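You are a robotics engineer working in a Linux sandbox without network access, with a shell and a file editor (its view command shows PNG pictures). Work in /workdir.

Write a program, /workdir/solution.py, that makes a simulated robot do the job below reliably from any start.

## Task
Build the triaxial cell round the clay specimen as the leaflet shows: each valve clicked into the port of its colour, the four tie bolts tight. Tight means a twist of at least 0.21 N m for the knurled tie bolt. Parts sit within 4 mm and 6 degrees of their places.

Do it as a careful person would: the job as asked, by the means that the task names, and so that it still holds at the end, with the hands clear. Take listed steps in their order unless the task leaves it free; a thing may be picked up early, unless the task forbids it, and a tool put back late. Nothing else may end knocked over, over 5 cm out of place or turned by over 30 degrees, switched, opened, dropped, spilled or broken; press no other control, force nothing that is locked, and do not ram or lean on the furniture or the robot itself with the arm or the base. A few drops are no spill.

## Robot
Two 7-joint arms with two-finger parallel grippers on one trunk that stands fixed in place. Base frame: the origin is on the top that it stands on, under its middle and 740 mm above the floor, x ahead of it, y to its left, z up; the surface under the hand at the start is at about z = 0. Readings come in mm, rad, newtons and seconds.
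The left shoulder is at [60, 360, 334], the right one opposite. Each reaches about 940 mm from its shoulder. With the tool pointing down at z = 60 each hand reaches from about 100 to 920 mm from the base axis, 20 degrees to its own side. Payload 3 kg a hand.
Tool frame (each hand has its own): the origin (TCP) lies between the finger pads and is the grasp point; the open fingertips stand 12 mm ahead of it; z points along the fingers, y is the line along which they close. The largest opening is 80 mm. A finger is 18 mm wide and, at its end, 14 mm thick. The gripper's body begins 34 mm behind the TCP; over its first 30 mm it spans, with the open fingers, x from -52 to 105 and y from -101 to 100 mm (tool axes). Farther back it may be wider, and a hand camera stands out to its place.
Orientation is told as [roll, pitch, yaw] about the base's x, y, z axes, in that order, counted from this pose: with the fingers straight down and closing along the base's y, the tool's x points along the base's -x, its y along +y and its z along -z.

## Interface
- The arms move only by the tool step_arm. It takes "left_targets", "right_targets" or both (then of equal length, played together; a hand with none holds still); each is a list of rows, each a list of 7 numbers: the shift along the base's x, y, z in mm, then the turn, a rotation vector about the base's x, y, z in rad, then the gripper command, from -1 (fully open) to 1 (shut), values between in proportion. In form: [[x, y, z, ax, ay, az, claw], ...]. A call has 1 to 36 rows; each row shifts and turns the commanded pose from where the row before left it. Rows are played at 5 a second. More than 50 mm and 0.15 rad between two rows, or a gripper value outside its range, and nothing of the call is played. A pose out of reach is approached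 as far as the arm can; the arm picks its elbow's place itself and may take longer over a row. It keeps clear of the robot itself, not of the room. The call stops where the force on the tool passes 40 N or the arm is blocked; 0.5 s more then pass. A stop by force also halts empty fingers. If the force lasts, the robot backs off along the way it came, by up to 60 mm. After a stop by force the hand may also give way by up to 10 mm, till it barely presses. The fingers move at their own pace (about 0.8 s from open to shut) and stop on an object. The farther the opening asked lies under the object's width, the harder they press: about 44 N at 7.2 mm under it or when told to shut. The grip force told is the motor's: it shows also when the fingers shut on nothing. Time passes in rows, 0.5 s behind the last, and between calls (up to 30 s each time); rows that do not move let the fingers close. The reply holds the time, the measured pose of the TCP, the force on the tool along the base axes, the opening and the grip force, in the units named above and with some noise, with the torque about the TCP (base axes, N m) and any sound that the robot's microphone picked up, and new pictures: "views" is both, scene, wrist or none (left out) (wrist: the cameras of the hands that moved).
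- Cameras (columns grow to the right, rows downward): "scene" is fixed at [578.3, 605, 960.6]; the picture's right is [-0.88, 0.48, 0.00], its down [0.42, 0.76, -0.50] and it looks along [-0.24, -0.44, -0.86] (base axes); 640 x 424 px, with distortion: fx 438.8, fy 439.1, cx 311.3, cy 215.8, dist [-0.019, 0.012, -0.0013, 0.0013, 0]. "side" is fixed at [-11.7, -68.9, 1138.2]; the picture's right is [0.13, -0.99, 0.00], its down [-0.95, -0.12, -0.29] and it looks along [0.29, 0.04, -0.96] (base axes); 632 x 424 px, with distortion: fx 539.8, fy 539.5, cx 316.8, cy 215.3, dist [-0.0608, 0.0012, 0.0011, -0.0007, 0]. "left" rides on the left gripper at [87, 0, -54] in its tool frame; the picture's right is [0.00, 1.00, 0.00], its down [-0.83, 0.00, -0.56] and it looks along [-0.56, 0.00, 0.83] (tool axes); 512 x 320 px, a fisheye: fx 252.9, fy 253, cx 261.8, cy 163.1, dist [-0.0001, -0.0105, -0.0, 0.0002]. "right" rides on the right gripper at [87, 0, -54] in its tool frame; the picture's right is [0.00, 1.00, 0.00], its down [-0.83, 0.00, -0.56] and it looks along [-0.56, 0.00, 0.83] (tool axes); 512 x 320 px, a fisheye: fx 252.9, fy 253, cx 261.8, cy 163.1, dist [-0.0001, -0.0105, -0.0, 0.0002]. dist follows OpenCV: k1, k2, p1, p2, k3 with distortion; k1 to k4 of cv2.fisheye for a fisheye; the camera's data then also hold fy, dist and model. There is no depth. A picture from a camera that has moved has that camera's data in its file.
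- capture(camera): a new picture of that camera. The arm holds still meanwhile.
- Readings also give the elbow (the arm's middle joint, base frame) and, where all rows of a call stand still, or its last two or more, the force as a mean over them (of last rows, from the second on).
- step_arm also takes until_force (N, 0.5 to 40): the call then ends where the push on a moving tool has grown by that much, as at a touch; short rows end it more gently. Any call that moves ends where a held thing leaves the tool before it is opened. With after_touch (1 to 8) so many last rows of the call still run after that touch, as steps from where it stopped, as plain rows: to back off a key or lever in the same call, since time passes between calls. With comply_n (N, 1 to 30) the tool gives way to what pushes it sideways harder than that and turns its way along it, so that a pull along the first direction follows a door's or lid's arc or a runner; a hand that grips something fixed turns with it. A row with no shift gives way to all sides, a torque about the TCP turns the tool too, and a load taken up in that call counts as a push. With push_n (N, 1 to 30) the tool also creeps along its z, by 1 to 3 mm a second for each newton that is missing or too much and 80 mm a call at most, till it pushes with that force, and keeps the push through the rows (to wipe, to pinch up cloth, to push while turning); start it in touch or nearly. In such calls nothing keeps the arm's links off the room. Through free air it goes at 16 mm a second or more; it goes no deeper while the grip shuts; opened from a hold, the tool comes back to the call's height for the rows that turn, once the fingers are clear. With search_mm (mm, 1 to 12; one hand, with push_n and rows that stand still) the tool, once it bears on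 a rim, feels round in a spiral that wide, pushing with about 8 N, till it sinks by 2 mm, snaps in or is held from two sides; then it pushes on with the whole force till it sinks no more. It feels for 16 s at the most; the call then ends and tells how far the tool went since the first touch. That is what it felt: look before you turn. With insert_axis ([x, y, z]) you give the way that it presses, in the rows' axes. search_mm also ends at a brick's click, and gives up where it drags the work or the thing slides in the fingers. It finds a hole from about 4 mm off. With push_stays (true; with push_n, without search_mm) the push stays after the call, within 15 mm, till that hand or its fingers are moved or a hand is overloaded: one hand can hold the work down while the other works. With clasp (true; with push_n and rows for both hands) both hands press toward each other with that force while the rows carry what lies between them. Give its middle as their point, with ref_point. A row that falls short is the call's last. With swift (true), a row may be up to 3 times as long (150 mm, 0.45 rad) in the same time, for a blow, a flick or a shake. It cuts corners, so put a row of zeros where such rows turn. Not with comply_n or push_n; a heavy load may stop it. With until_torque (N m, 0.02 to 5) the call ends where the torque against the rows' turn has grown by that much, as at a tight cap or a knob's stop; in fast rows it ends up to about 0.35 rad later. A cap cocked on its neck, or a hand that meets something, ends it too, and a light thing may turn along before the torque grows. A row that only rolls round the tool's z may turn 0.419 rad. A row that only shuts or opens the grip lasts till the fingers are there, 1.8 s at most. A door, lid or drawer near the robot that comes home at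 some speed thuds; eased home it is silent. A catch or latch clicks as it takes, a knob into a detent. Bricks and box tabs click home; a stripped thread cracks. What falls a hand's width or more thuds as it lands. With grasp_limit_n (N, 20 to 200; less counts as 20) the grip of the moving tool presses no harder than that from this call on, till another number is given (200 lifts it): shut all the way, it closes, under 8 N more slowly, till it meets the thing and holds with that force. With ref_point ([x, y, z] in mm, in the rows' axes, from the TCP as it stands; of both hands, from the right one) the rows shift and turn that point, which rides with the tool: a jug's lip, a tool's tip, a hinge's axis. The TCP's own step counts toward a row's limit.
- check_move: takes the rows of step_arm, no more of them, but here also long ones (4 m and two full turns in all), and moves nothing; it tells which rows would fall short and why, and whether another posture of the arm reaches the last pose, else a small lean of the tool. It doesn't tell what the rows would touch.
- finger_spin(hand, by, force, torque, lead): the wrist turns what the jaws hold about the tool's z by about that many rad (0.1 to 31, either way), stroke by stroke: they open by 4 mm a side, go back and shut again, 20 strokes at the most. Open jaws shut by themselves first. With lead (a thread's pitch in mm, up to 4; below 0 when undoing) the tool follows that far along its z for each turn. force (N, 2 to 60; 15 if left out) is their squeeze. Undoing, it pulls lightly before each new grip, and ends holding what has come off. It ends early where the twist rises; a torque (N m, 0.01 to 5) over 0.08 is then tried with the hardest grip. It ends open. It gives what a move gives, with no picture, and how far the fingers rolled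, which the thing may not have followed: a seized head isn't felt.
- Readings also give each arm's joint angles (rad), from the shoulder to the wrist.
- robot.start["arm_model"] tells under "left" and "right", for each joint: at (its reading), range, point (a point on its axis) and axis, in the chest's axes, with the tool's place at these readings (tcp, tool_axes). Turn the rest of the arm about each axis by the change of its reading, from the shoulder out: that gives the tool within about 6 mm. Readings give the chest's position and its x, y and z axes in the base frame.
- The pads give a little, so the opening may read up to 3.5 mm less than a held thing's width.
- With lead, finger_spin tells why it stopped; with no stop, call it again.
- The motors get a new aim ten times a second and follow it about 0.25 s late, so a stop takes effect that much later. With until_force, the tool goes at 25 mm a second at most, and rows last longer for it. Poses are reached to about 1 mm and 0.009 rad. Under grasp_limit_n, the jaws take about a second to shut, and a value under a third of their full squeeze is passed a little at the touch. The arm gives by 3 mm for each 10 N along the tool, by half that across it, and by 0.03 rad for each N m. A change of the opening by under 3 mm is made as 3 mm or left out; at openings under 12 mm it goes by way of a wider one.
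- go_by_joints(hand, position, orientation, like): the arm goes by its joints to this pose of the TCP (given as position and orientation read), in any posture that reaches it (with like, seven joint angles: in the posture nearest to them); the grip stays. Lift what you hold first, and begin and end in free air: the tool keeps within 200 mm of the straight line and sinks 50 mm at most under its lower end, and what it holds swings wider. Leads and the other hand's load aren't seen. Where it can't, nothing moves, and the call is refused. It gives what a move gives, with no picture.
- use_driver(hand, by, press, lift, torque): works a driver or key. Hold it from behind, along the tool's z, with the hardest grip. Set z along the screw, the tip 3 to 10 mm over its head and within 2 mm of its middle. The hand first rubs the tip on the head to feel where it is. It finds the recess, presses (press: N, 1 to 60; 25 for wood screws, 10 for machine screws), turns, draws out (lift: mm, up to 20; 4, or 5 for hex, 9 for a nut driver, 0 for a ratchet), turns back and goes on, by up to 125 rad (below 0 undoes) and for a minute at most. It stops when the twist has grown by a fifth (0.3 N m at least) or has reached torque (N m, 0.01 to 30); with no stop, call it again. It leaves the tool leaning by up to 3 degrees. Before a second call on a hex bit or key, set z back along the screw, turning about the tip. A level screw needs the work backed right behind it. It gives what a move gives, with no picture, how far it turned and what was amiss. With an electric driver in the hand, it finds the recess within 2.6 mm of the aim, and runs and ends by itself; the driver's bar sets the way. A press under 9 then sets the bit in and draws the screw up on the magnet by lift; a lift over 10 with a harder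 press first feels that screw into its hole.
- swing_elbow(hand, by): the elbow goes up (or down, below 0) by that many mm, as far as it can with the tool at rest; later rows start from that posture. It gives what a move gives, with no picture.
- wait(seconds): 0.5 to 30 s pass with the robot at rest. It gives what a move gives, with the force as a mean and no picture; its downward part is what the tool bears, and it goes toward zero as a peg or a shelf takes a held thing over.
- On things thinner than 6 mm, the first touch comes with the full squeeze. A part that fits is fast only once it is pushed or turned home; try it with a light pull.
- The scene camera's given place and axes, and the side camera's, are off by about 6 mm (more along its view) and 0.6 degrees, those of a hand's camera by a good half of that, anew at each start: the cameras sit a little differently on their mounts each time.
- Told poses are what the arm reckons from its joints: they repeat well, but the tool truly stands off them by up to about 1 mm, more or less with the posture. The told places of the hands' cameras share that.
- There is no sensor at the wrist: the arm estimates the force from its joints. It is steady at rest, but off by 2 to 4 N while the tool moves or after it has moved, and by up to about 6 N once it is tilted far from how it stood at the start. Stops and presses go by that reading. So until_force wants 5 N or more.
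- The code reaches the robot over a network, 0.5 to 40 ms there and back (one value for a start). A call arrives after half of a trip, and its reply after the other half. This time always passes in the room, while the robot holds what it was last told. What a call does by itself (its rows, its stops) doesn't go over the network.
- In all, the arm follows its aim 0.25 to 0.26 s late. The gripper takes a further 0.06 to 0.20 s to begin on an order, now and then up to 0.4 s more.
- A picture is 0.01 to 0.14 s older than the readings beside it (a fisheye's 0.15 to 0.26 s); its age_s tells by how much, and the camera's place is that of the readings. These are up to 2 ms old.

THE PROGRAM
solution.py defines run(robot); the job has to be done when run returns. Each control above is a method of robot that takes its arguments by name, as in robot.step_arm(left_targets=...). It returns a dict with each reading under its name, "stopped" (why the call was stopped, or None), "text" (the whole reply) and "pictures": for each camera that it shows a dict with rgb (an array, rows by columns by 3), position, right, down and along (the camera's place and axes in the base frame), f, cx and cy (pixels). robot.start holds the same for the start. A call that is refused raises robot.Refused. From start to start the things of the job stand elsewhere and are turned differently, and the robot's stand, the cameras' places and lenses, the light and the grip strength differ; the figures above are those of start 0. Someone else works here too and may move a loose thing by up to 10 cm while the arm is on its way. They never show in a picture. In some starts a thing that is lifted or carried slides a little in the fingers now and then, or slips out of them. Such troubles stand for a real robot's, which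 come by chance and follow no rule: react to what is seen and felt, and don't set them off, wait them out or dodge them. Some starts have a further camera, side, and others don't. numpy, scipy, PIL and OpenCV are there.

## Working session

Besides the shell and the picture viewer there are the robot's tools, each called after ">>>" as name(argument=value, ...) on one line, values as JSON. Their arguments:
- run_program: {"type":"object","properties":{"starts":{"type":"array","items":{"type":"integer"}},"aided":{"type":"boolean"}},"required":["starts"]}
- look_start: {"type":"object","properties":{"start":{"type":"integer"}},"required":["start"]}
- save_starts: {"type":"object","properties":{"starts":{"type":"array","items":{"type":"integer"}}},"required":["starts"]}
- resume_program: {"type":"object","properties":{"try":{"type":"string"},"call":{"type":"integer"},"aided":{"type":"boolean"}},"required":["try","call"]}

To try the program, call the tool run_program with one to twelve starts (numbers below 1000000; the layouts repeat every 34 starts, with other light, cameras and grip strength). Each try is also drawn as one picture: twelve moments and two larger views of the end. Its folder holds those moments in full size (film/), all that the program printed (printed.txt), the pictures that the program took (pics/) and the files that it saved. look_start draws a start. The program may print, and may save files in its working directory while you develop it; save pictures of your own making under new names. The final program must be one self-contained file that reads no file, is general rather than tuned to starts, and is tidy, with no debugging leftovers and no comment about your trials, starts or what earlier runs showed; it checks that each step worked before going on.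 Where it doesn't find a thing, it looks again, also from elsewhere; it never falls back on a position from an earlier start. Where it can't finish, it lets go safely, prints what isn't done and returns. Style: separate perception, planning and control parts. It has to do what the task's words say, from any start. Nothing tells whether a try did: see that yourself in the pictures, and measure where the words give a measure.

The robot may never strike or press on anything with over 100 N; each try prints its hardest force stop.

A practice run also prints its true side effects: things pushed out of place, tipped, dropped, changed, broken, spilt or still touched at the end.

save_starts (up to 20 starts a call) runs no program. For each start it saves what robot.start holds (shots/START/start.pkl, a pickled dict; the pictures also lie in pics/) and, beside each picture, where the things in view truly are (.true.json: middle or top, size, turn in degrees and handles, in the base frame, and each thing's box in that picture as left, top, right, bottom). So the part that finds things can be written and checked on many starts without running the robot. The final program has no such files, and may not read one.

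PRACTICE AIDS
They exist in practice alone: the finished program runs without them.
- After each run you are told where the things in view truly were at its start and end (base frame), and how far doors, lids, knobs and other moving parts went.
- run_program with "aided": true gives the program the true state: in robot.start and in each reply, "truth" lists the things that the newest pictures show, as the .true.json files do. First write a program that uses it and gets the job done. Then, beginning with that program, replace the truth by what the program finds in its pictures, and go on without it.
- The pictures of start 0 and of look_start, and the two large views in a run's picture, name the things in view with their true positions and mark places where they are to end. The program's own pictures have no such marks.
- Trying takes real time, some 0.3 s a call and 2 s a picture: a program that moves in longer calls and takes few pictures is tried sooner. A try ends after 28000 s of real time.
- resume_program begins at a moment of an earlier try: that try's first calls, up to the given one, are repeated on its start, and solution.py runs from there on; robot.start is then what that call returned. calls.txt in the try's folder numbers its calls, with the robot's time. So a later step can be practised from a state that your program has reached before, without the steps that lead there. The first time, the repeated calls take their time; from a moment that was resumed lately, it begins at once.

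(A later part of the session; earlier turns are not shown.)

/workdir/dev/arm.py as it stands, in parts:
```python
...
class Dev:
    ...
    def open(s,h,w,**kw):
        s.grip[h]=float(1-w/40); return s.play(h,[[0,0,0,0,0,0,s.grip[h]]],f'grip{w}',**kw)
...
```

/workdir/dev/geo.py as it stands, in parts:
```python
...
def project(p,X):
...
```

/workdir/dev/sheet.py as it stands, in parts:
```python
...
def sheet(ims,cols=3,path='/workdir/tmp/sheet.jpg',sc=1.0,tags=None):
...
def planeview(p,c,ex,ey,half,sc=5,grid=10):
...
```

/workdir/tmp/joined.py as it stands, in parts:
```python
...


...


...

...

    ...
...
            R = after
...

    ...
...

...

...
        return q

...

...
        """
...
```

>>> run_program(starts=[28], aided=true)

```text
start 28: the program ran to its end; ended at 171 s after 138 calls; force stops 0; side effects: none; picture: runs/007_start28/film.png
truly, at the start (base frame, mm): cell base middle [253.0, 69.0, 22.0], turned 4.0 degrees; porous stone middle [336.0, 312.0, 20.0], turned -101.0 degrees; porous stone middle [322.0, 243.0, 20.0], turned -101.0 degrees; clay specimen middle [410.0, 130.0, 38.0], turned 143.0 degrees; specimen top cap middle [446.0, 53.0, 11.0], turned -131.0 degrees; seal ring middle [354.0, 405.0, 20.0], turned -101.0 degrees; clear chamber middle [519.0, 383.0, 70.0], turned 89.0 degrees; top plate middle [448.0, -67.0, 23.0], turned -93.0 degrees; loading piston middle [363.0, -325.0, 64.0], turned -105.0 degrees; piston anvil middle [540.0, -227.0, 11.0], turned -155.0 degrees; red valve middle [152.0, -191.0, 9.0], turned -177.0 degrees; blue valve middle [205.0, -203.0, 9.0], turned -11.0 degrees; green valve middle [491.0, -168.0, 9.0], turned -29.0 degrees; yellow valve middle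 [472.0, -237.0, 9.0], turned -16.0 degrees; knurled tie bolt middle [411.0, -338.0, 102.0], turned -105.0 degrees; knurled tie bolt middle [460.0, -351.0, 102.0], turned -105.0 degrees
truly, at the end (base frame, mm): cell base middle [253.0, 69.0, 22.0], turned 4.0 degrees; porous stone middle [336.0, 312.0, 20.0], turned -101.0 degrees; porous stone middle [322.0, 243.0, 20.0], turned -101.0 degrees; clay specimen middle [251.0, 94.0, 82.0], turned 83.0 degrees; specimen top cap middle [252.0, 94.0, 131.0], turned -173.0 degrees; seal ring middle [354.0, 405.0, 20.0], turned -101.0 degrees; clear chamber middle [251.0, 94.0, 92.0], turned 30.0 degrees; top plate middle [448.0, -67.0, 23.0], turned -93.0 degrees; loading piston middle [363.0, -325.0, 64.0], turned -105.0 degrees; piston anvil middle [540.0, -227.0, 11.0], turned -155.0 degrees; red valve middle [152.0, -191.0, 9.0], turned -177.0 degrees; blue valve middle [205.0, -203.0, 9.0], turned -11.0 degrees; green valve middle [491.0, -168.0, 9.0], turned -29.0 degrees; yellow valve middle [472.0, -237.0, 9.0], turned -16.0 degrees; knurled tie bolt middle [411.0, -338.0, 102.0], turned -105.0 degrees; knurled tie bolt middle [460.0, -351.0, 102.0], turned -105.0 degrees
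```

```bash
cd /workdir; cat $(ls -d runs/* | tail -1)/log.txt | cut -c1-250
```

```text
grip0 p=[554.8, 74.6, 347.1] F=[-0.7, -0.8, -0.8] Tz=0.0 w=0.0 g=29.2 
table p=[380.5, 250.0, 20.0] F=[-1.9, -0.4, 0.1] Tz=0.03 w=0.0 g=29.4 stopped in row 5 (left hand): the force on the tool changed by as much as was asked; the commanded pose now lies on the row's line, as far along as the tool got
wait p=[380.4, 250.0, 20.0] F=[-1.7, -0.2, -0.3] Tz=0.05 w=0.0 g=29.9 
grip22 p=[379.9, 250.4, 49.9] F=[-2.0, -0.6, 0.6] Tz=0.07 w=22.0 g=0.0 
grip0 p=[346.2, 362.8, 72.7] F=[-2.5, -1.1, -0.7] Tz=-0.02 w=0.0 g=7.0 
by p=[346.0, 362.9, 112.9] F=[-2.8, -0.5, -1.6] Tz=-0.17 w=0.0 g=7.6 
lower p=[338.9, 346.7, 119.5] F=[-1.4, -0.5, -1.2] Tz=0.04 w=0.0 g=6.9 
grip16 p=[338.9, 346.7, 119.5] F=[-1.5, -0.6, -1.3] Tz=0.04 w=16.0 g=0.2 
by p=[338.1, 346.9, 159.6] F=[-2.3, -1.3, -0.6] Tz=-0.18 w=16.0 g=0.1 
   TRUE seal ring [354.0, 405.0, 20.0] -101.0 0 [17.0, 22.0]
grip55 p=[338.2, 346.9, 159.5] F=[-2.5, -1.1, -0.8] Tz=-0.19 w=55.0 g=0.0 
grip0 p=[336.0, 312.3, 89.4] F=[-1.0, -0.5, -0.4] Tz=0.01 w=0.2 g=0.0 
by p=[335.9, 312.2, 119.8] F=[-1.6, -1.6, -2.2] Tz=-0.23 w=0.2 g=0.1 
lower p=[322.7, 277.6, 150.1] F=[-2.1, -0.1, -1.1] Tz=0.0 w=0.2 g=0.1 
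wait p=[322.7, 277.7, 150.1] F=[-2.1, -0.2, -1.0] Tz=-0.01 w=0.2 g=0.0 
grip55 p=[322.7, 277.6, 150.0] F=[-2.0, -0.4, -1.7] Tz=-0.08 w=55.4 g=0.0 
   TRUE porous stone [336.0, 312.0, 20.0] -101.0 0 [17.0, 24.0]
   TRUE porous stone [322.0, 243.0, 20.0] -101.0 0 [17.0, 24.0]
grip55 p=[322.4, 277.9, 189.8] F=[-3.2, -0.4, -1.0] Tz=-0.17 w=55.4 g=0.0 
grip0 p=[410.0, 128.8, 61.9] F=[-2.6, -0.7, -0.1] Tz=0.02 w=37.6 g=19.2 
by p=[409.9, 129.0, 92.0] F=[-2.3, -0.7, -4.3] Tz=-0.2 w=37.6 g=19.4 
lower p=[251.4, 93.8, 105.8] F=[-2.8, -0.4, -2.9] Tz=0.05 w=37.6 g=18.6 stopped in row 18 (left hand): the force on the tool changed by as much as was asked; the commanded pose now lies on the row's line, as far along as the tool got
wait p=[251.4, 93.9, 105.8] F=[-2.8, -0.3, -3.0] Tz=0.06 w=37.6 g=18.6 
grip55 p=[251.4, 93.8, 105.8] F=[-2.9, -0.4, -1.2] Tz=0.05 w=54.6 g=0.0 
   TRUE clay specimen [252.0, 94.0, 82.0] 83.0 0 [44.0, 120.0]
grip55 p=[251.9, 94.2, 145.6] F=[-1.4, 0.0, -0.9] Tz=-0.13 w=54.6 g=0.1 
grip0 p=[336.3, 311.6, 83.1] F=[-1.3, -1.0, -1.2] Tz=0.1 w=0.0 g=0.0 
by p=[336.3, 311.4, 113.2] F=[-4.0, -0.2, -1.9] Tz=-0.17 w=0.0 g=0.0 
lower p=[251.2, 94.1, 132.2] F=[-2.2, -1.5, -0.5] Tz=0.03 w=0.0 g=0.0 stopped in row 20 (left hand): the force on the tool changed by as much as was asked; the commanded pose now lies on the row's line, as far along as the tool got
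wait p=[251.2, 94.0, 132.2] F=[-0.8, -2.4, -0.1] Tz=-0.02 w=0.0 g=0.2 
grip55 p=[251.4, 93.9, 132.2] F=[-3.7, -2.2, -0.3] Tz=-0.06 w=55.4 g=0.0 
   TRUE porous stone [336.0, 312.0, 20.0] -101.0 0 [17.0, 24.0]
   TRUE porous stone [322.0, 243.0, 20.0] -101.0 0 [17.0, 24.0]
grip55 p=[251.0, 93.0, 172.4] F=[-2.0, 0.0, -3.4] Tz=-0.12 w=55.4 g=0.0 
grip0 p=[446.1, 53.0, 16.5] F=[-1.6, -0.6, -1.4] Tz=-0.07 w=37.2 g=29.1 
by p=[446.0, 53.4, 46.3] F=[-1.6, -2.5, -3.8] Tz=-0.18 w=37.2 g=29.1 
lower p=[251.1, 94.0, 139.0] F=[-2.1, -1.0, -1.8] Tz=0.09 w=37.2 g=29.1 
wait p=[251.1, 94.0, 139.0] F=[-2.1, -1.2, -1.7] Tz=0.08 w=37.2 g=28.4 
grip55 p=[251.1, 94.0, 139.0] F=[-2.1, -1.0, -1.2] Tz=0.09 w=55.2 g=0.1 
   TRUE specimen top cap [252.0, 94.0, 131.0] -173.0 0 [120.0, 141.0]
grip20 p=[251.3, 94.0, 179.2] F=[-2.3, -1.3, -3.1] Tz=-0.24 w=20.2 g=0.1 
grip0 p=[518.3, 340.5, 133.5] F=[-1.9, -0.6, -2.3] Tz=0.04 w=7.2 g=37.6 
by p=[518.1, 341.0, 173.5] F=[-2.1, -1.2, -5.1] Tz=-0.2 w=7.2 g=38.1 
move p=[215.0, 72.1, 179.7] F=[-2.3, -0.5, -3.3] Tz=0.0 w=7.2 g=37.9 
lower p=[214.1, 72.3, 155.6] F=[-1.7, -0.2, -2.9] Tz=-0.05 w=7.2 g=38.2 stopped in row 27 (left hand): the force on the tool changed by as much as was asked; the commanded pose now lies on the row's line, as far along as the tool got
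wait p=[214.1, 72.3, 155.6] F=[-1.7, 0.0, -3.0] Tz=-0.05 w=7.2 g=37.6 
grip16 p=[214.9, 72.1, 155.7] F=[-3.5, 0.3, -1.5] Tz=0.02 w=16.4 g=0.0 
by p=[214.4, 72.7, 215.8] F=[-1.5, -0.8, -2.6] Tz=-0.18 w=16.4 g=0.1 
   TRUE cell base [253.0, 69.0, 22.0] 4.0 0 [0.0, 44.0]
   TRUE specimen top cap [252.0, 94.0, 131.0] -173.0 0 [120.0, 141.0]
   TRUE seal ring [354.0, 405.0, 20.0] -101.0 0 [17.0, 22.0]
   TRUE clear chamber [251.0, 94.0, 92.0] 30.0 0 [22.0, 162.0]
```

```bash
cd /workdir; mkdir -p src; cat > src/a_head.py <<'E'
"""Build the triaxial cell round the clay specimen, in the leaflet's order.

The file has five parts: the parts' dimensions and plain geometry, perception,
planning, control, and the job itself.  Lengths are in mm, angles in rad.
"""
import itertools
from collections import namedtuple

import cv2
import numpy as np
from scipy import ndimage
from scipy.optimize import least_squares
from scipy.spatial.transform import Rotation

E
cat > src/b_geom.py <<'E'
# ============================================================================
# Geometry
# ============================================================================

EX, EY, EZ = np.eye(3)
TOOL_DOWN = np.diag([-1.0, 1.0, -1.0])


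def vec(*values):
    return np.hstack(values).astype(float)


def unit(v):
    return v / np.maximum(np.linalg.norm(v, axis=-1, keepdims=True), 1e-12)


def dot(a, b):
    return np.sum(a * b, axis=-1)


def norm(v):
    return np.linalg.norm(v, axis=-1)


def wrap(angle, period=2 * np.pi):
    return (angle + period / 2) % period - period / 2


def turn(rotvec):
    return Rotation.from_rotvec(np.asarray(rotvec, float)).as_matrix()


def rotvec_of(matrix):
    return Rotation.from_matrix(matrix).as_rotvec()


def heading(angle):
    return np.stack([np.cos(angle), np.sin(angle), np.zeros_like(angle)], -1)


def bearing(v):
    return np.arctan2(v[..., 1], v[..., 0])


def across(axis):
    """Two unit vectors square to an axis and to each other."""
    first = unit(np.cross(EY if abs(axis[1]) < 0.9 else EX, axis))
    return first, np.cross(axis, first)


def angle_between(a, b):
    return np.arctan2(norm(np.cross(a, b)), dot(a, b))


def turn_onto(a, b):
    """The smallest rotation that takes direction a to direction b."""
    return turn(unit(np.cross(a, b)) * angle_between(a, b))


class Pose:
    """A rigid motion: position p and rotation matrix R."""

    def __init__(self, p=(0, 0, 0), R=np.eye(3)):
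        self.p, self.R = np.array(p, float), np.array(R, float)

    @staticmethod
    def flat(p, yaw=0.0):
        return Pose(p, turn(EZ * yaw))

    @staticmethod
    def tool(p, yaw=0.0, tilt=0.0):
        """Fingers down; yaw is where the hand's camera faces, and tilt lifts that camera."""
        return Pose(p, turn(EZ * yaw) @ turn(EY * tilt) @ TOOL_DOWN)

    def __mul__(self, other):
        return Pose(self(other.p), self.R @ other.R)

    def __call__(self, points):
        return np.asarray(points, float) @ self.R.T + self.p

    def inverse(self):
        return Pose(-self.R.T @ self.p, self.R.T)

    def shifted(self, by):
        return Pose(self.p + by, self.R)

    def nudged(self, twist):
        """Shifted by twist[:3] and turned about its origin by twist[3:], in outer axes."""
        return Pose(self.p + twist[:3], turn(twist[3:]) @ self.R)

    def twist_to(self, other):
        return vec(other.p - self.p, rotvec_of(other.R @ self.R.T))

    @property
    def axis(self):
        return self.R[:, 2]

    @property
    def yaw(self):
        return bearing(self.R[:, 0])


E
cat > src/e_kin.py <<'E'
# ============================================================================
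# Planning: the arms, the room and ways through it
# ============================================================================

def beads(a, b, radius, spacing=0.7):
    """Spheres (x, y, z, r) along a line."""
    a, b = np.array(a, float), np.array(b, float)
    count = int(np.ceil(norm(b - a) / (radius * spacing))) + 1
    return np.c_[np.linspace(a, b, count), np.full(count, radius)]


def hand_spheres(side):
    """The gripper's body, its camera and the wrist's last link, in the tool frame."""
    parts = [beads([0, -82, z], [0, 82, z], 23, 0.9) for z in (-58, -84)]
    parts += [beads([x, -94, -42], [x, 94, -42], 9, 1.4) for x in (-12, 12)]
    parts += [beads([0, y, -43], [0, y, -95], 10, 1.5) for y in (-93, 93)]
    parts += [beads([-41, -8, z], [-41, 8, z], 14, 1.2) for z in (-55, -72)]
    parts += [beads([92, -4, -60], [92, 4, -60], 18), beads([82, 0, -70], [35, 0, -98], 15, 1.2),
              beads([0, 0, -122], [0, 0, -160], 47), beads([0, -70, -126], [0, 74, -126], 25, 1.0),
              beads([0, -98, -85], [0, -98, -118], 14, 1.2)]
    return np.vstack(parts) * [1, -side, 1, 1]


def finger_spheres(opening):
    half = []
    for x in (-5, 5):
        half += [beads([x, 4.5, 7.5], [x, 4.5, -6], 4.7, 1.0), beads([x, 9.5, 7.5], [x, 10.5, -6], 4.7, 1.0)]
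    half.append(beads([0, 11, -12], [0, 17, -30], 11.5))
    half = np.vstack(half) + [0, opening / 2, 0, 0]
    return np.vstack([half, half * [1, -1, 1, 1]])


class Chain:
    """One arm's kinematics and shape.  Methods take joint angles as arrays (..., 7)."""

    def __init__(self, start, hand):
        model = start["arm_model"][hand]
        chest = Pose(start["chest position"], np.array(start["chest axes"], float).T)
        self.side = 1 if hand == "left" else -1
        self.zero = np.array(model["at"])
        self.low, self.high = np.array(model["range"]).T
        self.points = chest(model["point"])
        self.axes = unit(np.array(model["axis"]) @ chest.R.T)
        self.tool = chest * Pose(model["tcp"], Rotation.from_matrix(np.array(model["tool_axes"]).T).as_matrix())
        self.shoulder = self.points[0]
        self.skew = np.array([np.cross(np.eye(3), a) for a in self.axes])
        self.link_of, self.links = self._link_spheres()
        self.hand = hand_spheres(self.side)

    def _link_spheres(self):
        shoulder, _, upper, elbow, wrist, _, last = self.points
        axes, inward = self.axes, -self.side * self.axes[5]
        fore = unit(axes[4] * dot(axes[4], wrist - elbow))
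        root = wrist - fore * dot(wrist - elbow, fore)
        groups = [(0, beads(shoulder - 72 * axes[1], shoulder + 72 * axes[1], 60, 1.2)),
                  (2, beads(shoulder + 0.35 * (upper - shoulder), shoulder + 0.85 * (upper - shoulder), 63)),
                  (3, beads(elbow - 58 * axes[3], elbow + 58 * axes[3], 58, 1.0)),
                  (3, beads(root + 60 * fore, root + 170 * fore, 61)),
                  (4, beads(wrist - 175 * fore + 50 * inward, wrist - 50 * fore + 85 * inward, 44)),
                  (4, beads(wrist, wrist + 76 * inward, 56)),
                  (5, beads(last - 32 * self.tool.axis, last + 20 * self.tool.axis, 52)),
                  (5, beads(wrist, last, 50)[1:-1])]
        return np.concatenate([[k] * len(g) for k, g in groups]), np.vstack([g for _, g in groups])

    def motions(self, q):
        """How each link has turned and shifted from the model's posture."""
        delta = np.asarray(q, float) - self.zero
        R, t = np.eye(3), np.zeros(3)
        Rs, ts = [], []
        for k in range(7):
            angle = delta[..., k, None, None]
            own = np.eye(3) + np.sin(angle) * self.skew[k] + (1 - np.cos(angle)) * (self.skew[k] @ self.skew[k])
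            after = R @ own
            t = t + (R - after) @ self.points[k]
            R = after
            Rs.append(R)
            ts.append(t)
        return np.stack(Rs, -3), np.stack(ts, -2)

    def forward(self, q):
        R, t = self.motions(q)
        return R[..., 6, :, :] @ self.tool.p + t[..., 6, :], R[..., 6, :, :] @ self.tool.R

    def pose(self, q):
        return Pose(*self.forward(q))

    def spheres(self, q, carried):
        """Centres (..., n, 3) of the links' spheres, then of those carried in the tool frame."""
        R, t = self.motions(q)
        links = np.einsum("...kij,kj->...ki", R[..., self.link_of, :, :], self.links[:, :3]) + t[..., self.link_of, :]
        held = self.tool(carried[:, :3]) @ np.swapaxes(R[..., 6, :, :], -1, -2) + t[..., 6, None, :]
        return np.concatenate([links, held], -2)

    def slack(self, q):
        """How far the joint that is nearest to its end is from it."""
        return np.minimum(q - self.low, self.high - q).min(-1)

    def track(self, q, p, R, rounds=3):
        """The posture that the arm comes to when its tool makes a short move to (p, R)."""
        for _ in range(rounds):
            Rs, ts = self.motions(q)
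            here = Rs[..., 6, :, :] @ self.tool.p + ts[..., 6, :]
            axes = np.einsum("...kij,kj->...ki", Rs, self.axes)
            pivots = np.einsum("...kij,kj->...ki", Rs, self.points) + ts
            J = np.concatenate([np.cross(axes, here[..., None, :] - pivots) / 300, axes], -1)
            spin = np.cross(Rs[..., 6, :, :] @ self.tool.R, R, axis=-2).sum(-1) / 2
            error = np.concatenate([(p - here) / 300, spin], -1)
            normal = np.swapaxes(J, -1, -2) @ J + 1e-4 * np.eye(6)
            q = q + (J @ np.linalg.solve(normal, error[..., None]))[..., 0]
        return q

    def postures(self, p, R, count=72):
        """All postures, sampled by the last joint, for tool poses (n, 3), (n, 3, 3).

        Returns the index of the pose that each belongs to, and the joint angles.
        """
        shoulder, _, upper, elbow, wrist, _, last = self.points
        axes = self.axes
        upper_len, fore_len = norm(elbow - shoulder), norm(wrist - elbow)
        roll = np.linspace(self.low[6], self.high[6], count + 2)[1:-1]
        back = turn(np.outer(self.zero[6] - roll, axes[6]))
        whole = (R @ self.tool.R.T)[:, None]
        link6 = whole @ back
        w = (p + whole[:, 0] @ (last - self.tool.p))[:, None] + link6 @ (wrist - last)
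        a6, a7 = link6 @ axes[5], link6 @ axes[6]
        reach = norm(w - shoulder)
        line = unit(w - shoulder)
        at_wrist = (reach ** 2 + fore_len ** 2 - upper_len ** 2) / (2 * reach * fore_len)
        at_shoulder = (reach ** 2 + upper_len ** 2 - fore_len ** 2) / (2 * reach * upper_len)
        fore_sign, upper_sign = np.sign(dot(axes[4], wrist - elbow)), np.sign(dot(axes[2], elbow - shoulder))
        with np.errstate(invalid="ignore", divide="ignore"):
            cone5 = np.arccos(at_wrist) + angle_between(axes[4] * fore_sign, wrist - elbow)
            cone3 = np.arccos(at_shoulder) + angle_between(axes[2] * upper_sign, elbow - shoulder)
            e1 = unit(a6 - line * dot(a6, line)[..., None])
            swing = np.arccos(dot(a6, line) / (np.tan(cone5) * dot(a6, e1)))
        bend = np.sign(dot(axes[3], np.cross(elbow - shoulder, wrist - shoulder)))

        def twist(before, about, after):
            return np.arctan2(dot(np.cross(before, after), about), dot(before, after) - dot(before, about) * dot(after, about))

        found = []
        for way, flip in itertools.product((1, -1), (1, -1)):
            out = e1 * np.cos(swing)[..., None] + way * np.cross(line, e1) * np.sin(swing)[..., None]
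            a5 = fore_sign * (line * np.cos(cone5)[..., None] - out * np.sin(cone5)[..., None])
            a3 = upper_sign * (line * np.cos(cone3)[..., None] + out * np.sin(cone3)[..., None])
            a2 = flip * unit(np.cross(axes[0], a3))
            now = [EX, axes[0], a2, a3, bend * np.cross(out, line), a5, a6, a7]
            then = [EX, *axes]
            q = [self.zero[k] + twist(*now[k:k + 3]) - twist(*then[k:k + 3]) for k in range(6)]
            found.append(np.stack([*q, np.broadcast_to(roll, reach.shape)], -1))
        middle = (self.low + self.high) / 2
        q = middle + wrap(np.concatenate(found, 1) - middle)
        valid = np.nan_to_num(self.slack(q), nan=-1) > 0
        return np.nonzero(valid)[0], q[valid]


E
cat > dev/lib.py <<'E'
import glob,os,pickle
_src=''.join(open(f).read() for f in sorted(glob.glob('/workdir/src/*.py')))
open('/workdir/tmp/joined.py','w').write(_src)
exec(compile(_src,'/workdir/tmp/joined.py','exec'),globals())
np.set_printoptions(precision=2,suppress=True,linewidth=170)
def load(i): return pickle.load(open(f'/workdir/shots/{i}/start.pkl','rb'))
E
cat > dev/t_kin.py <<'E'
from lib import *
import geo,time
from sheet import sheet
s=load(0)
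for h in ('left','right'):
    C=Chain(s,h)
    qs=C.low+(C.high-C.low)*np.random.default_rng(0).random((200,7)); p,R=C.forward(qs)
    t=time.time(); i,q=C.postures(p,R); t=time.time()-t
    p2,R2=C.forward(q); print(h,len(q),t,np.percentile(norm(p2-p[i]),[50,99,100]),np.abs(R2-R[i]).max(),len(set(i)))
ims=[]
for k,cam in ((3,'scene'),(4,'scene'),(4,'side'),(16,'scene'),(23,'scene'),(9,'side')):
    s=load(k); P=s['pictures'][cam]; im=P['rgb'][:,:,::-1].copy()
    for h in ('left','right'):
        C=Chain(s,h); car=np.vstack([C.hand,finger_spheres(80)]); c=C.spheres(s[h+'_joint angles'],car); r=np.r_[C.links[:,3],car[:,3]]
        m=np.zeros(im.shape[:2],np.uint8)
        for x,rr in zip(c,r):
            dist=(x-P['position'])@P['along']
            if dist<50: continue
            u=geo.project(P,x); cv2.circle(m,(int(u[0]),int(u[1])),int(round(rr*P['f']/dist)),255,-1)
        cv2.drawContours(im,cv2.findContours(m,cv2.RETR_LIST,1)[0],-1,(0,0,255),1)
    for z in range(0,1100,50):
        u=geo.project(P,np.array([0,0,z])); cv2.circle(im,(int(u[0]),int(u[1])),2,(0,255,0),-1)
    ims.append(im)
sheet(ims,3)
print(len(C.links),len(C.hand),len(finger_spheres(0)))
E
cd dev; python3 t_kin.py
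```

```text
left 10907 0.0684053897857666 [0.08 0.12 0.12] 6.309763431701365e-05 200
right 10909 0.049060821533203125 [0.07 0.12 0.13] 0.00013494686633724884 200
31 84 40
```

View /workdir/tmp/sheet.jpg

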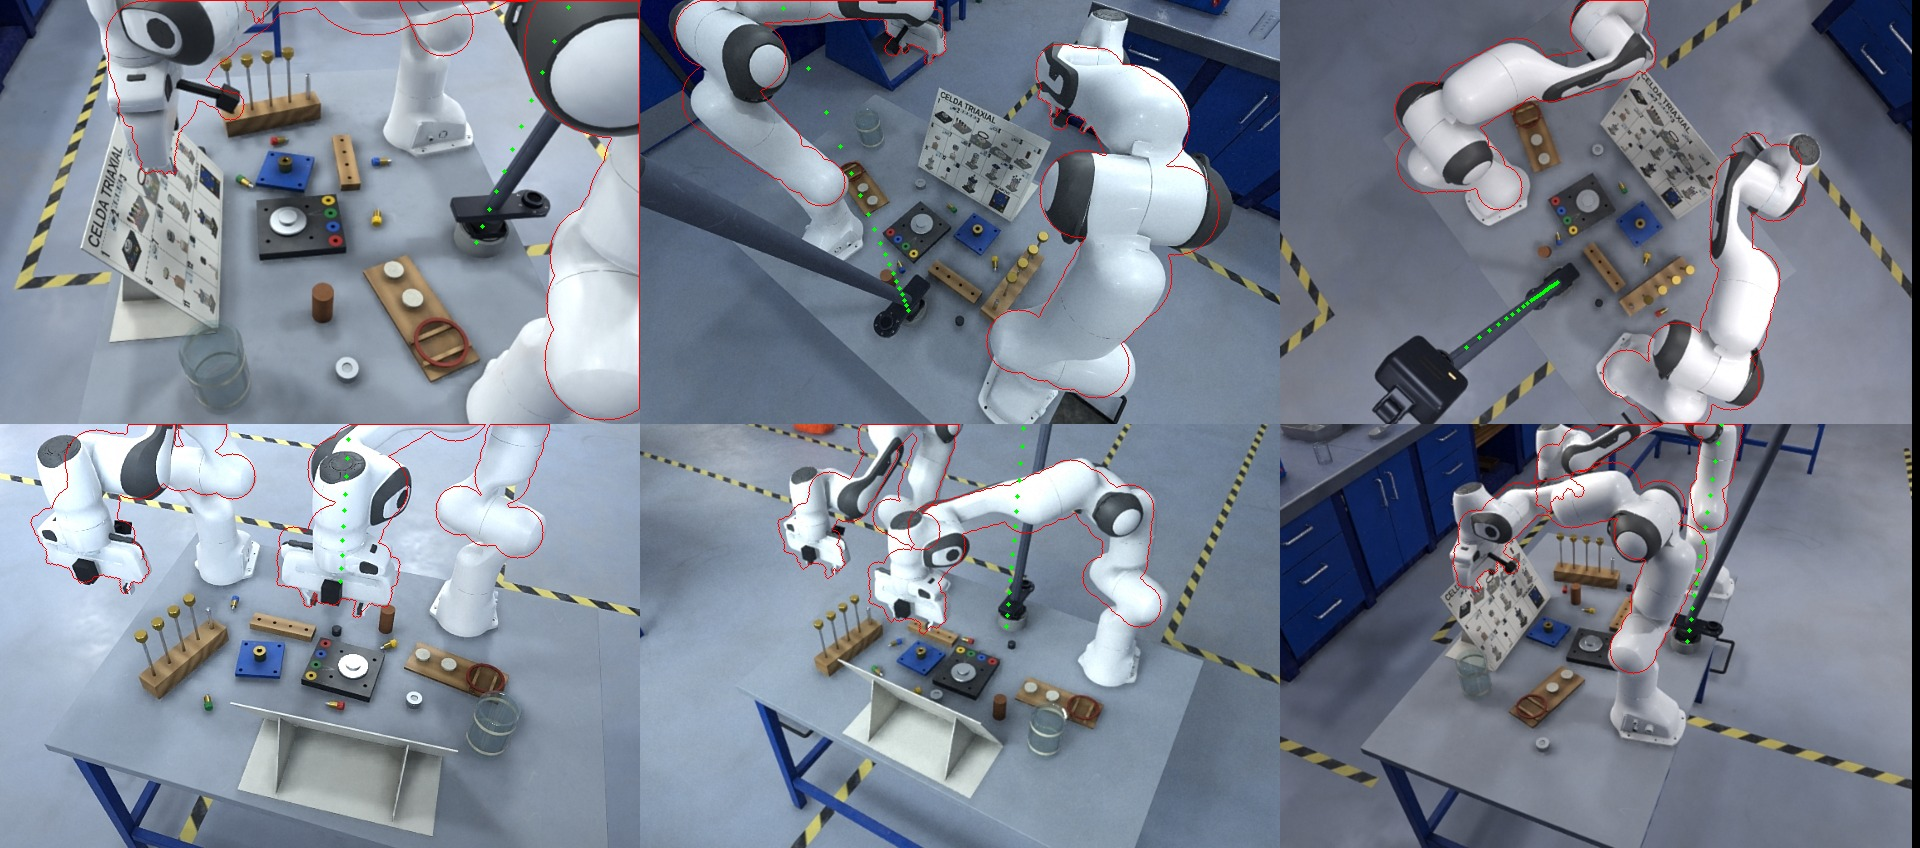

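```bash
cd /workdir; sed -i 's/last - 32 \* self.tool.axis/last - 45 * self.tool.axis/' src/e_kin.py; cd dev; cat > meas5.py <<'E'
from geo import *
from sheet import *
ims=[]
for k in (3,9):
    s=load(k); P=s['pictures']['scene' if k==3 else 'side']
    ims.append(planeview(P,[0,0,150],[1,0,0],[0,0,1],200,1.2,50) if k==3 else planeview(P,[0,0,500],[1,0,0],[0,0,1],600,0.4,100))
ims.append(planeview(load(31)['pictures']['side'],[0,0,150],[1,0,0],[0,0,1],200,1.2,50))
ims.append(planeview(load(31)['pictures']['side'],[0,360,150],[1,0,0],[0,0,1],200,1.2,50))
ims.append(planeview(load(5)['pictures']['side'],[0,0,90],[0,-1,0],[1,0,0],200,1.2,50))
ims.append(planeview(load(0)['pictures']['side'],[60,360,10],[0,-1,0],[1,0,0],200,1.2,50))
S=pickle.load(open('/workdir/runs/005_start13/shots.pkl','rb'))
ims.append(planeview(S[0]['pic'],[344,-229,100],[1,0,0],[0,0,1],160,1.5,20))
ims.append(planeview(S[3]['pic'],[344,-253,45],[1,0,0],[0,1,0],160,1.5,20))
sheet(ims,4)
E
python3 meas5.py
```

```text
(no output)
```

View /workdir/tmp/sheet.jpg

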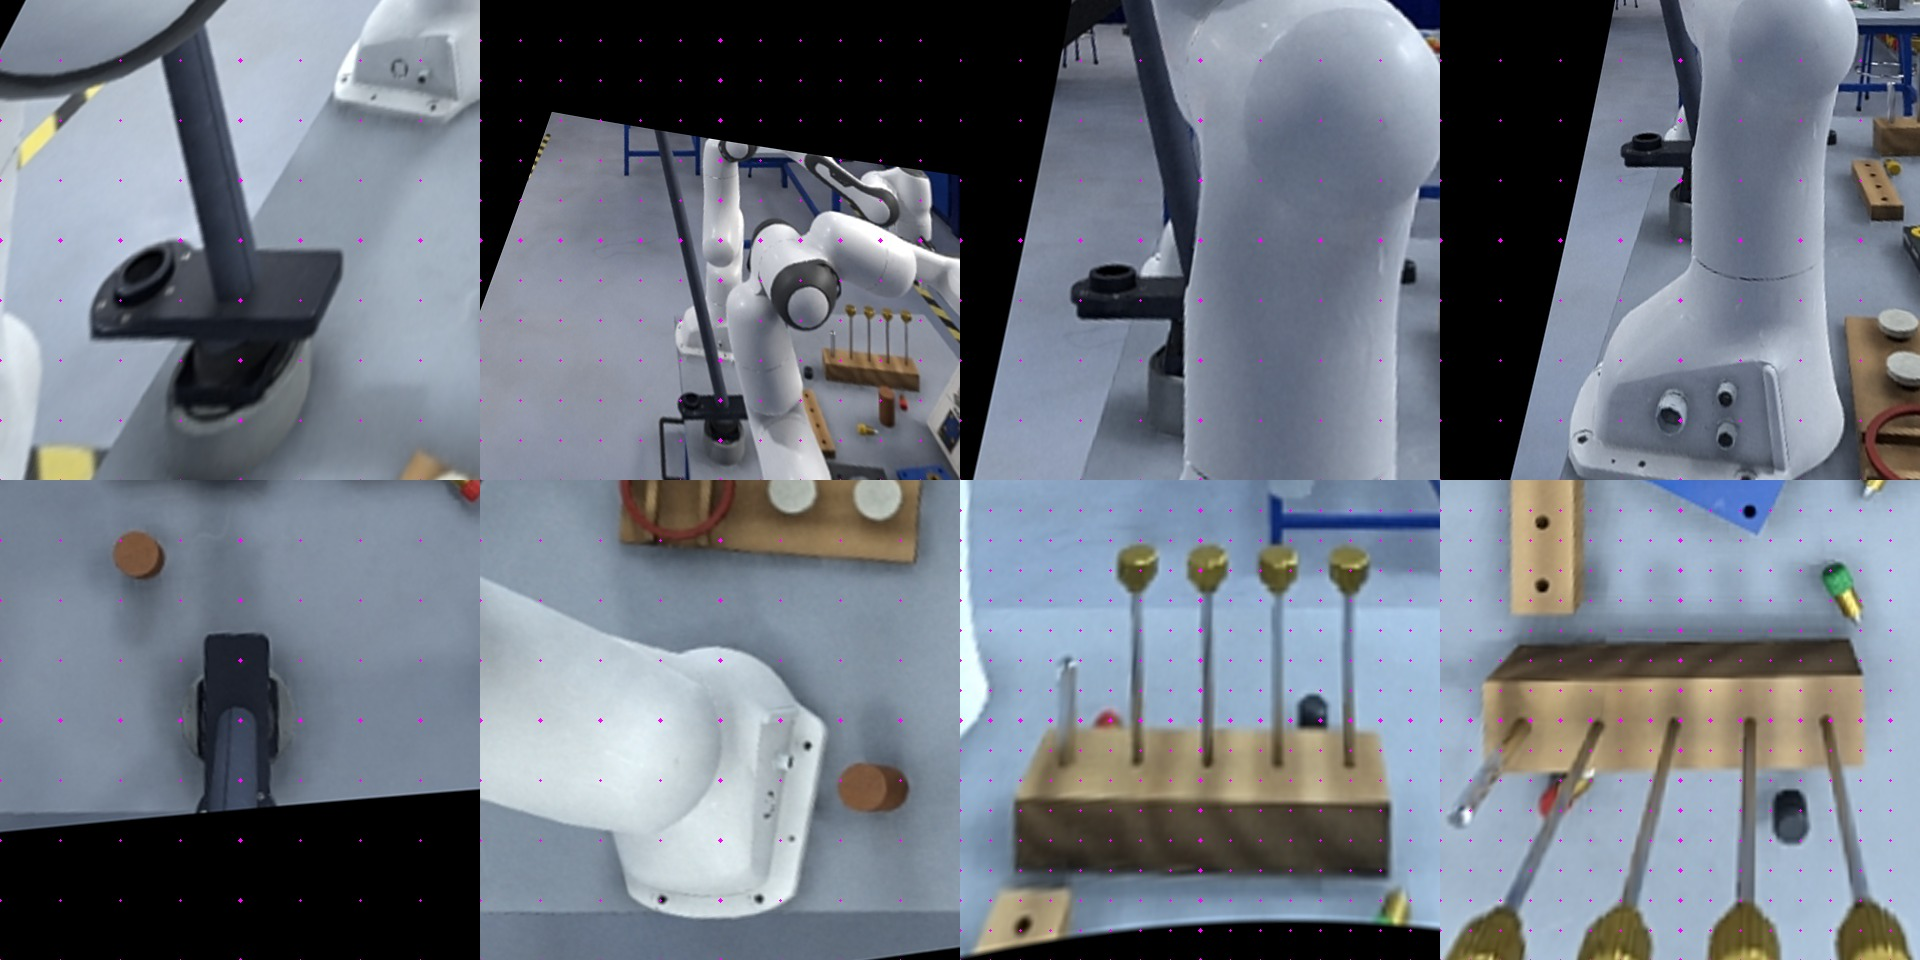

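```bash
cd /workdir/dev; cat > t_mount.py <<'E'
from lib import *
import geo
def mount(st,p,h):
    T=Pose(st[h+'_position'],Rotation.from_euler('xyz',st[h+'_orientation']).as_matrix()@TOOL_DOWN)
    C=Pose(p['position'],geo.axes(p).T); M=T.inverse()*C
    return np.r_[M.p,np.degrees(rotvec_of(M.R@np.array([[0,1,0],[-.8265,0,-.563],[-.563,0,.8265]])))]
S=pickle.load(open('/workdir/runs/004_start13/shots.pkl','rb'))
for h in ('left','right'):
    m=np.array([mount(s['state'],s['pic'],h) for s in S if s['cam']==h]); print(h,m.mean(0),m.std(0))
    m=np.array([mount(load(i),load(i)['pictures'][h],h) for i in range(34)]); print(h,m.mean(0),m.std(0)); print(m[[0,13,1,2]])
E
python3 t_mount.py
```

```text
left [ 86.44   0.24 -54.    -0.02   0.07   0.05] [0.26 0.19 0.14 0.06 0.03 0.04]
left [ 86.59  -0.01 -53.94  -0.02   0.04   0.  ] [0.33 0.37 0.14 0.05 0.06 0.05]
[[ 85.99   0.   -54.17   0.01   0.09   0.03]
 [ 86.3    0.3  -54.1   -0.04   0.13   0.09]
 [ 86.6    0.69 -53.9    0.05   0.19   0.08]
 [ 86.7   -0.43 -54.1   -0.05   0.03   0.06]]
right [ 86.44  -0.14 -52.88  -0.03   0.1    0.05] [0.26 0.19 0.07 0.04 0.04 0.03]
right [ 86.68   0.03 -52.79  -0.02   0.04  -0.  ] [0.22 0.2  0.25 0.06 0.06 0.06]
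[[ 86.7   -0.1  -52.6    0.06   0.02  -0.02]
 [ 86.3   -0.1  -52.7   -0.04   0.08   0.07]
 [ 86.5   -0.1  -52.6    0.04   0.14   0.1 ]
 [ 86.6    0.27 -52.8   -0.07   0.05   0.08]]
```

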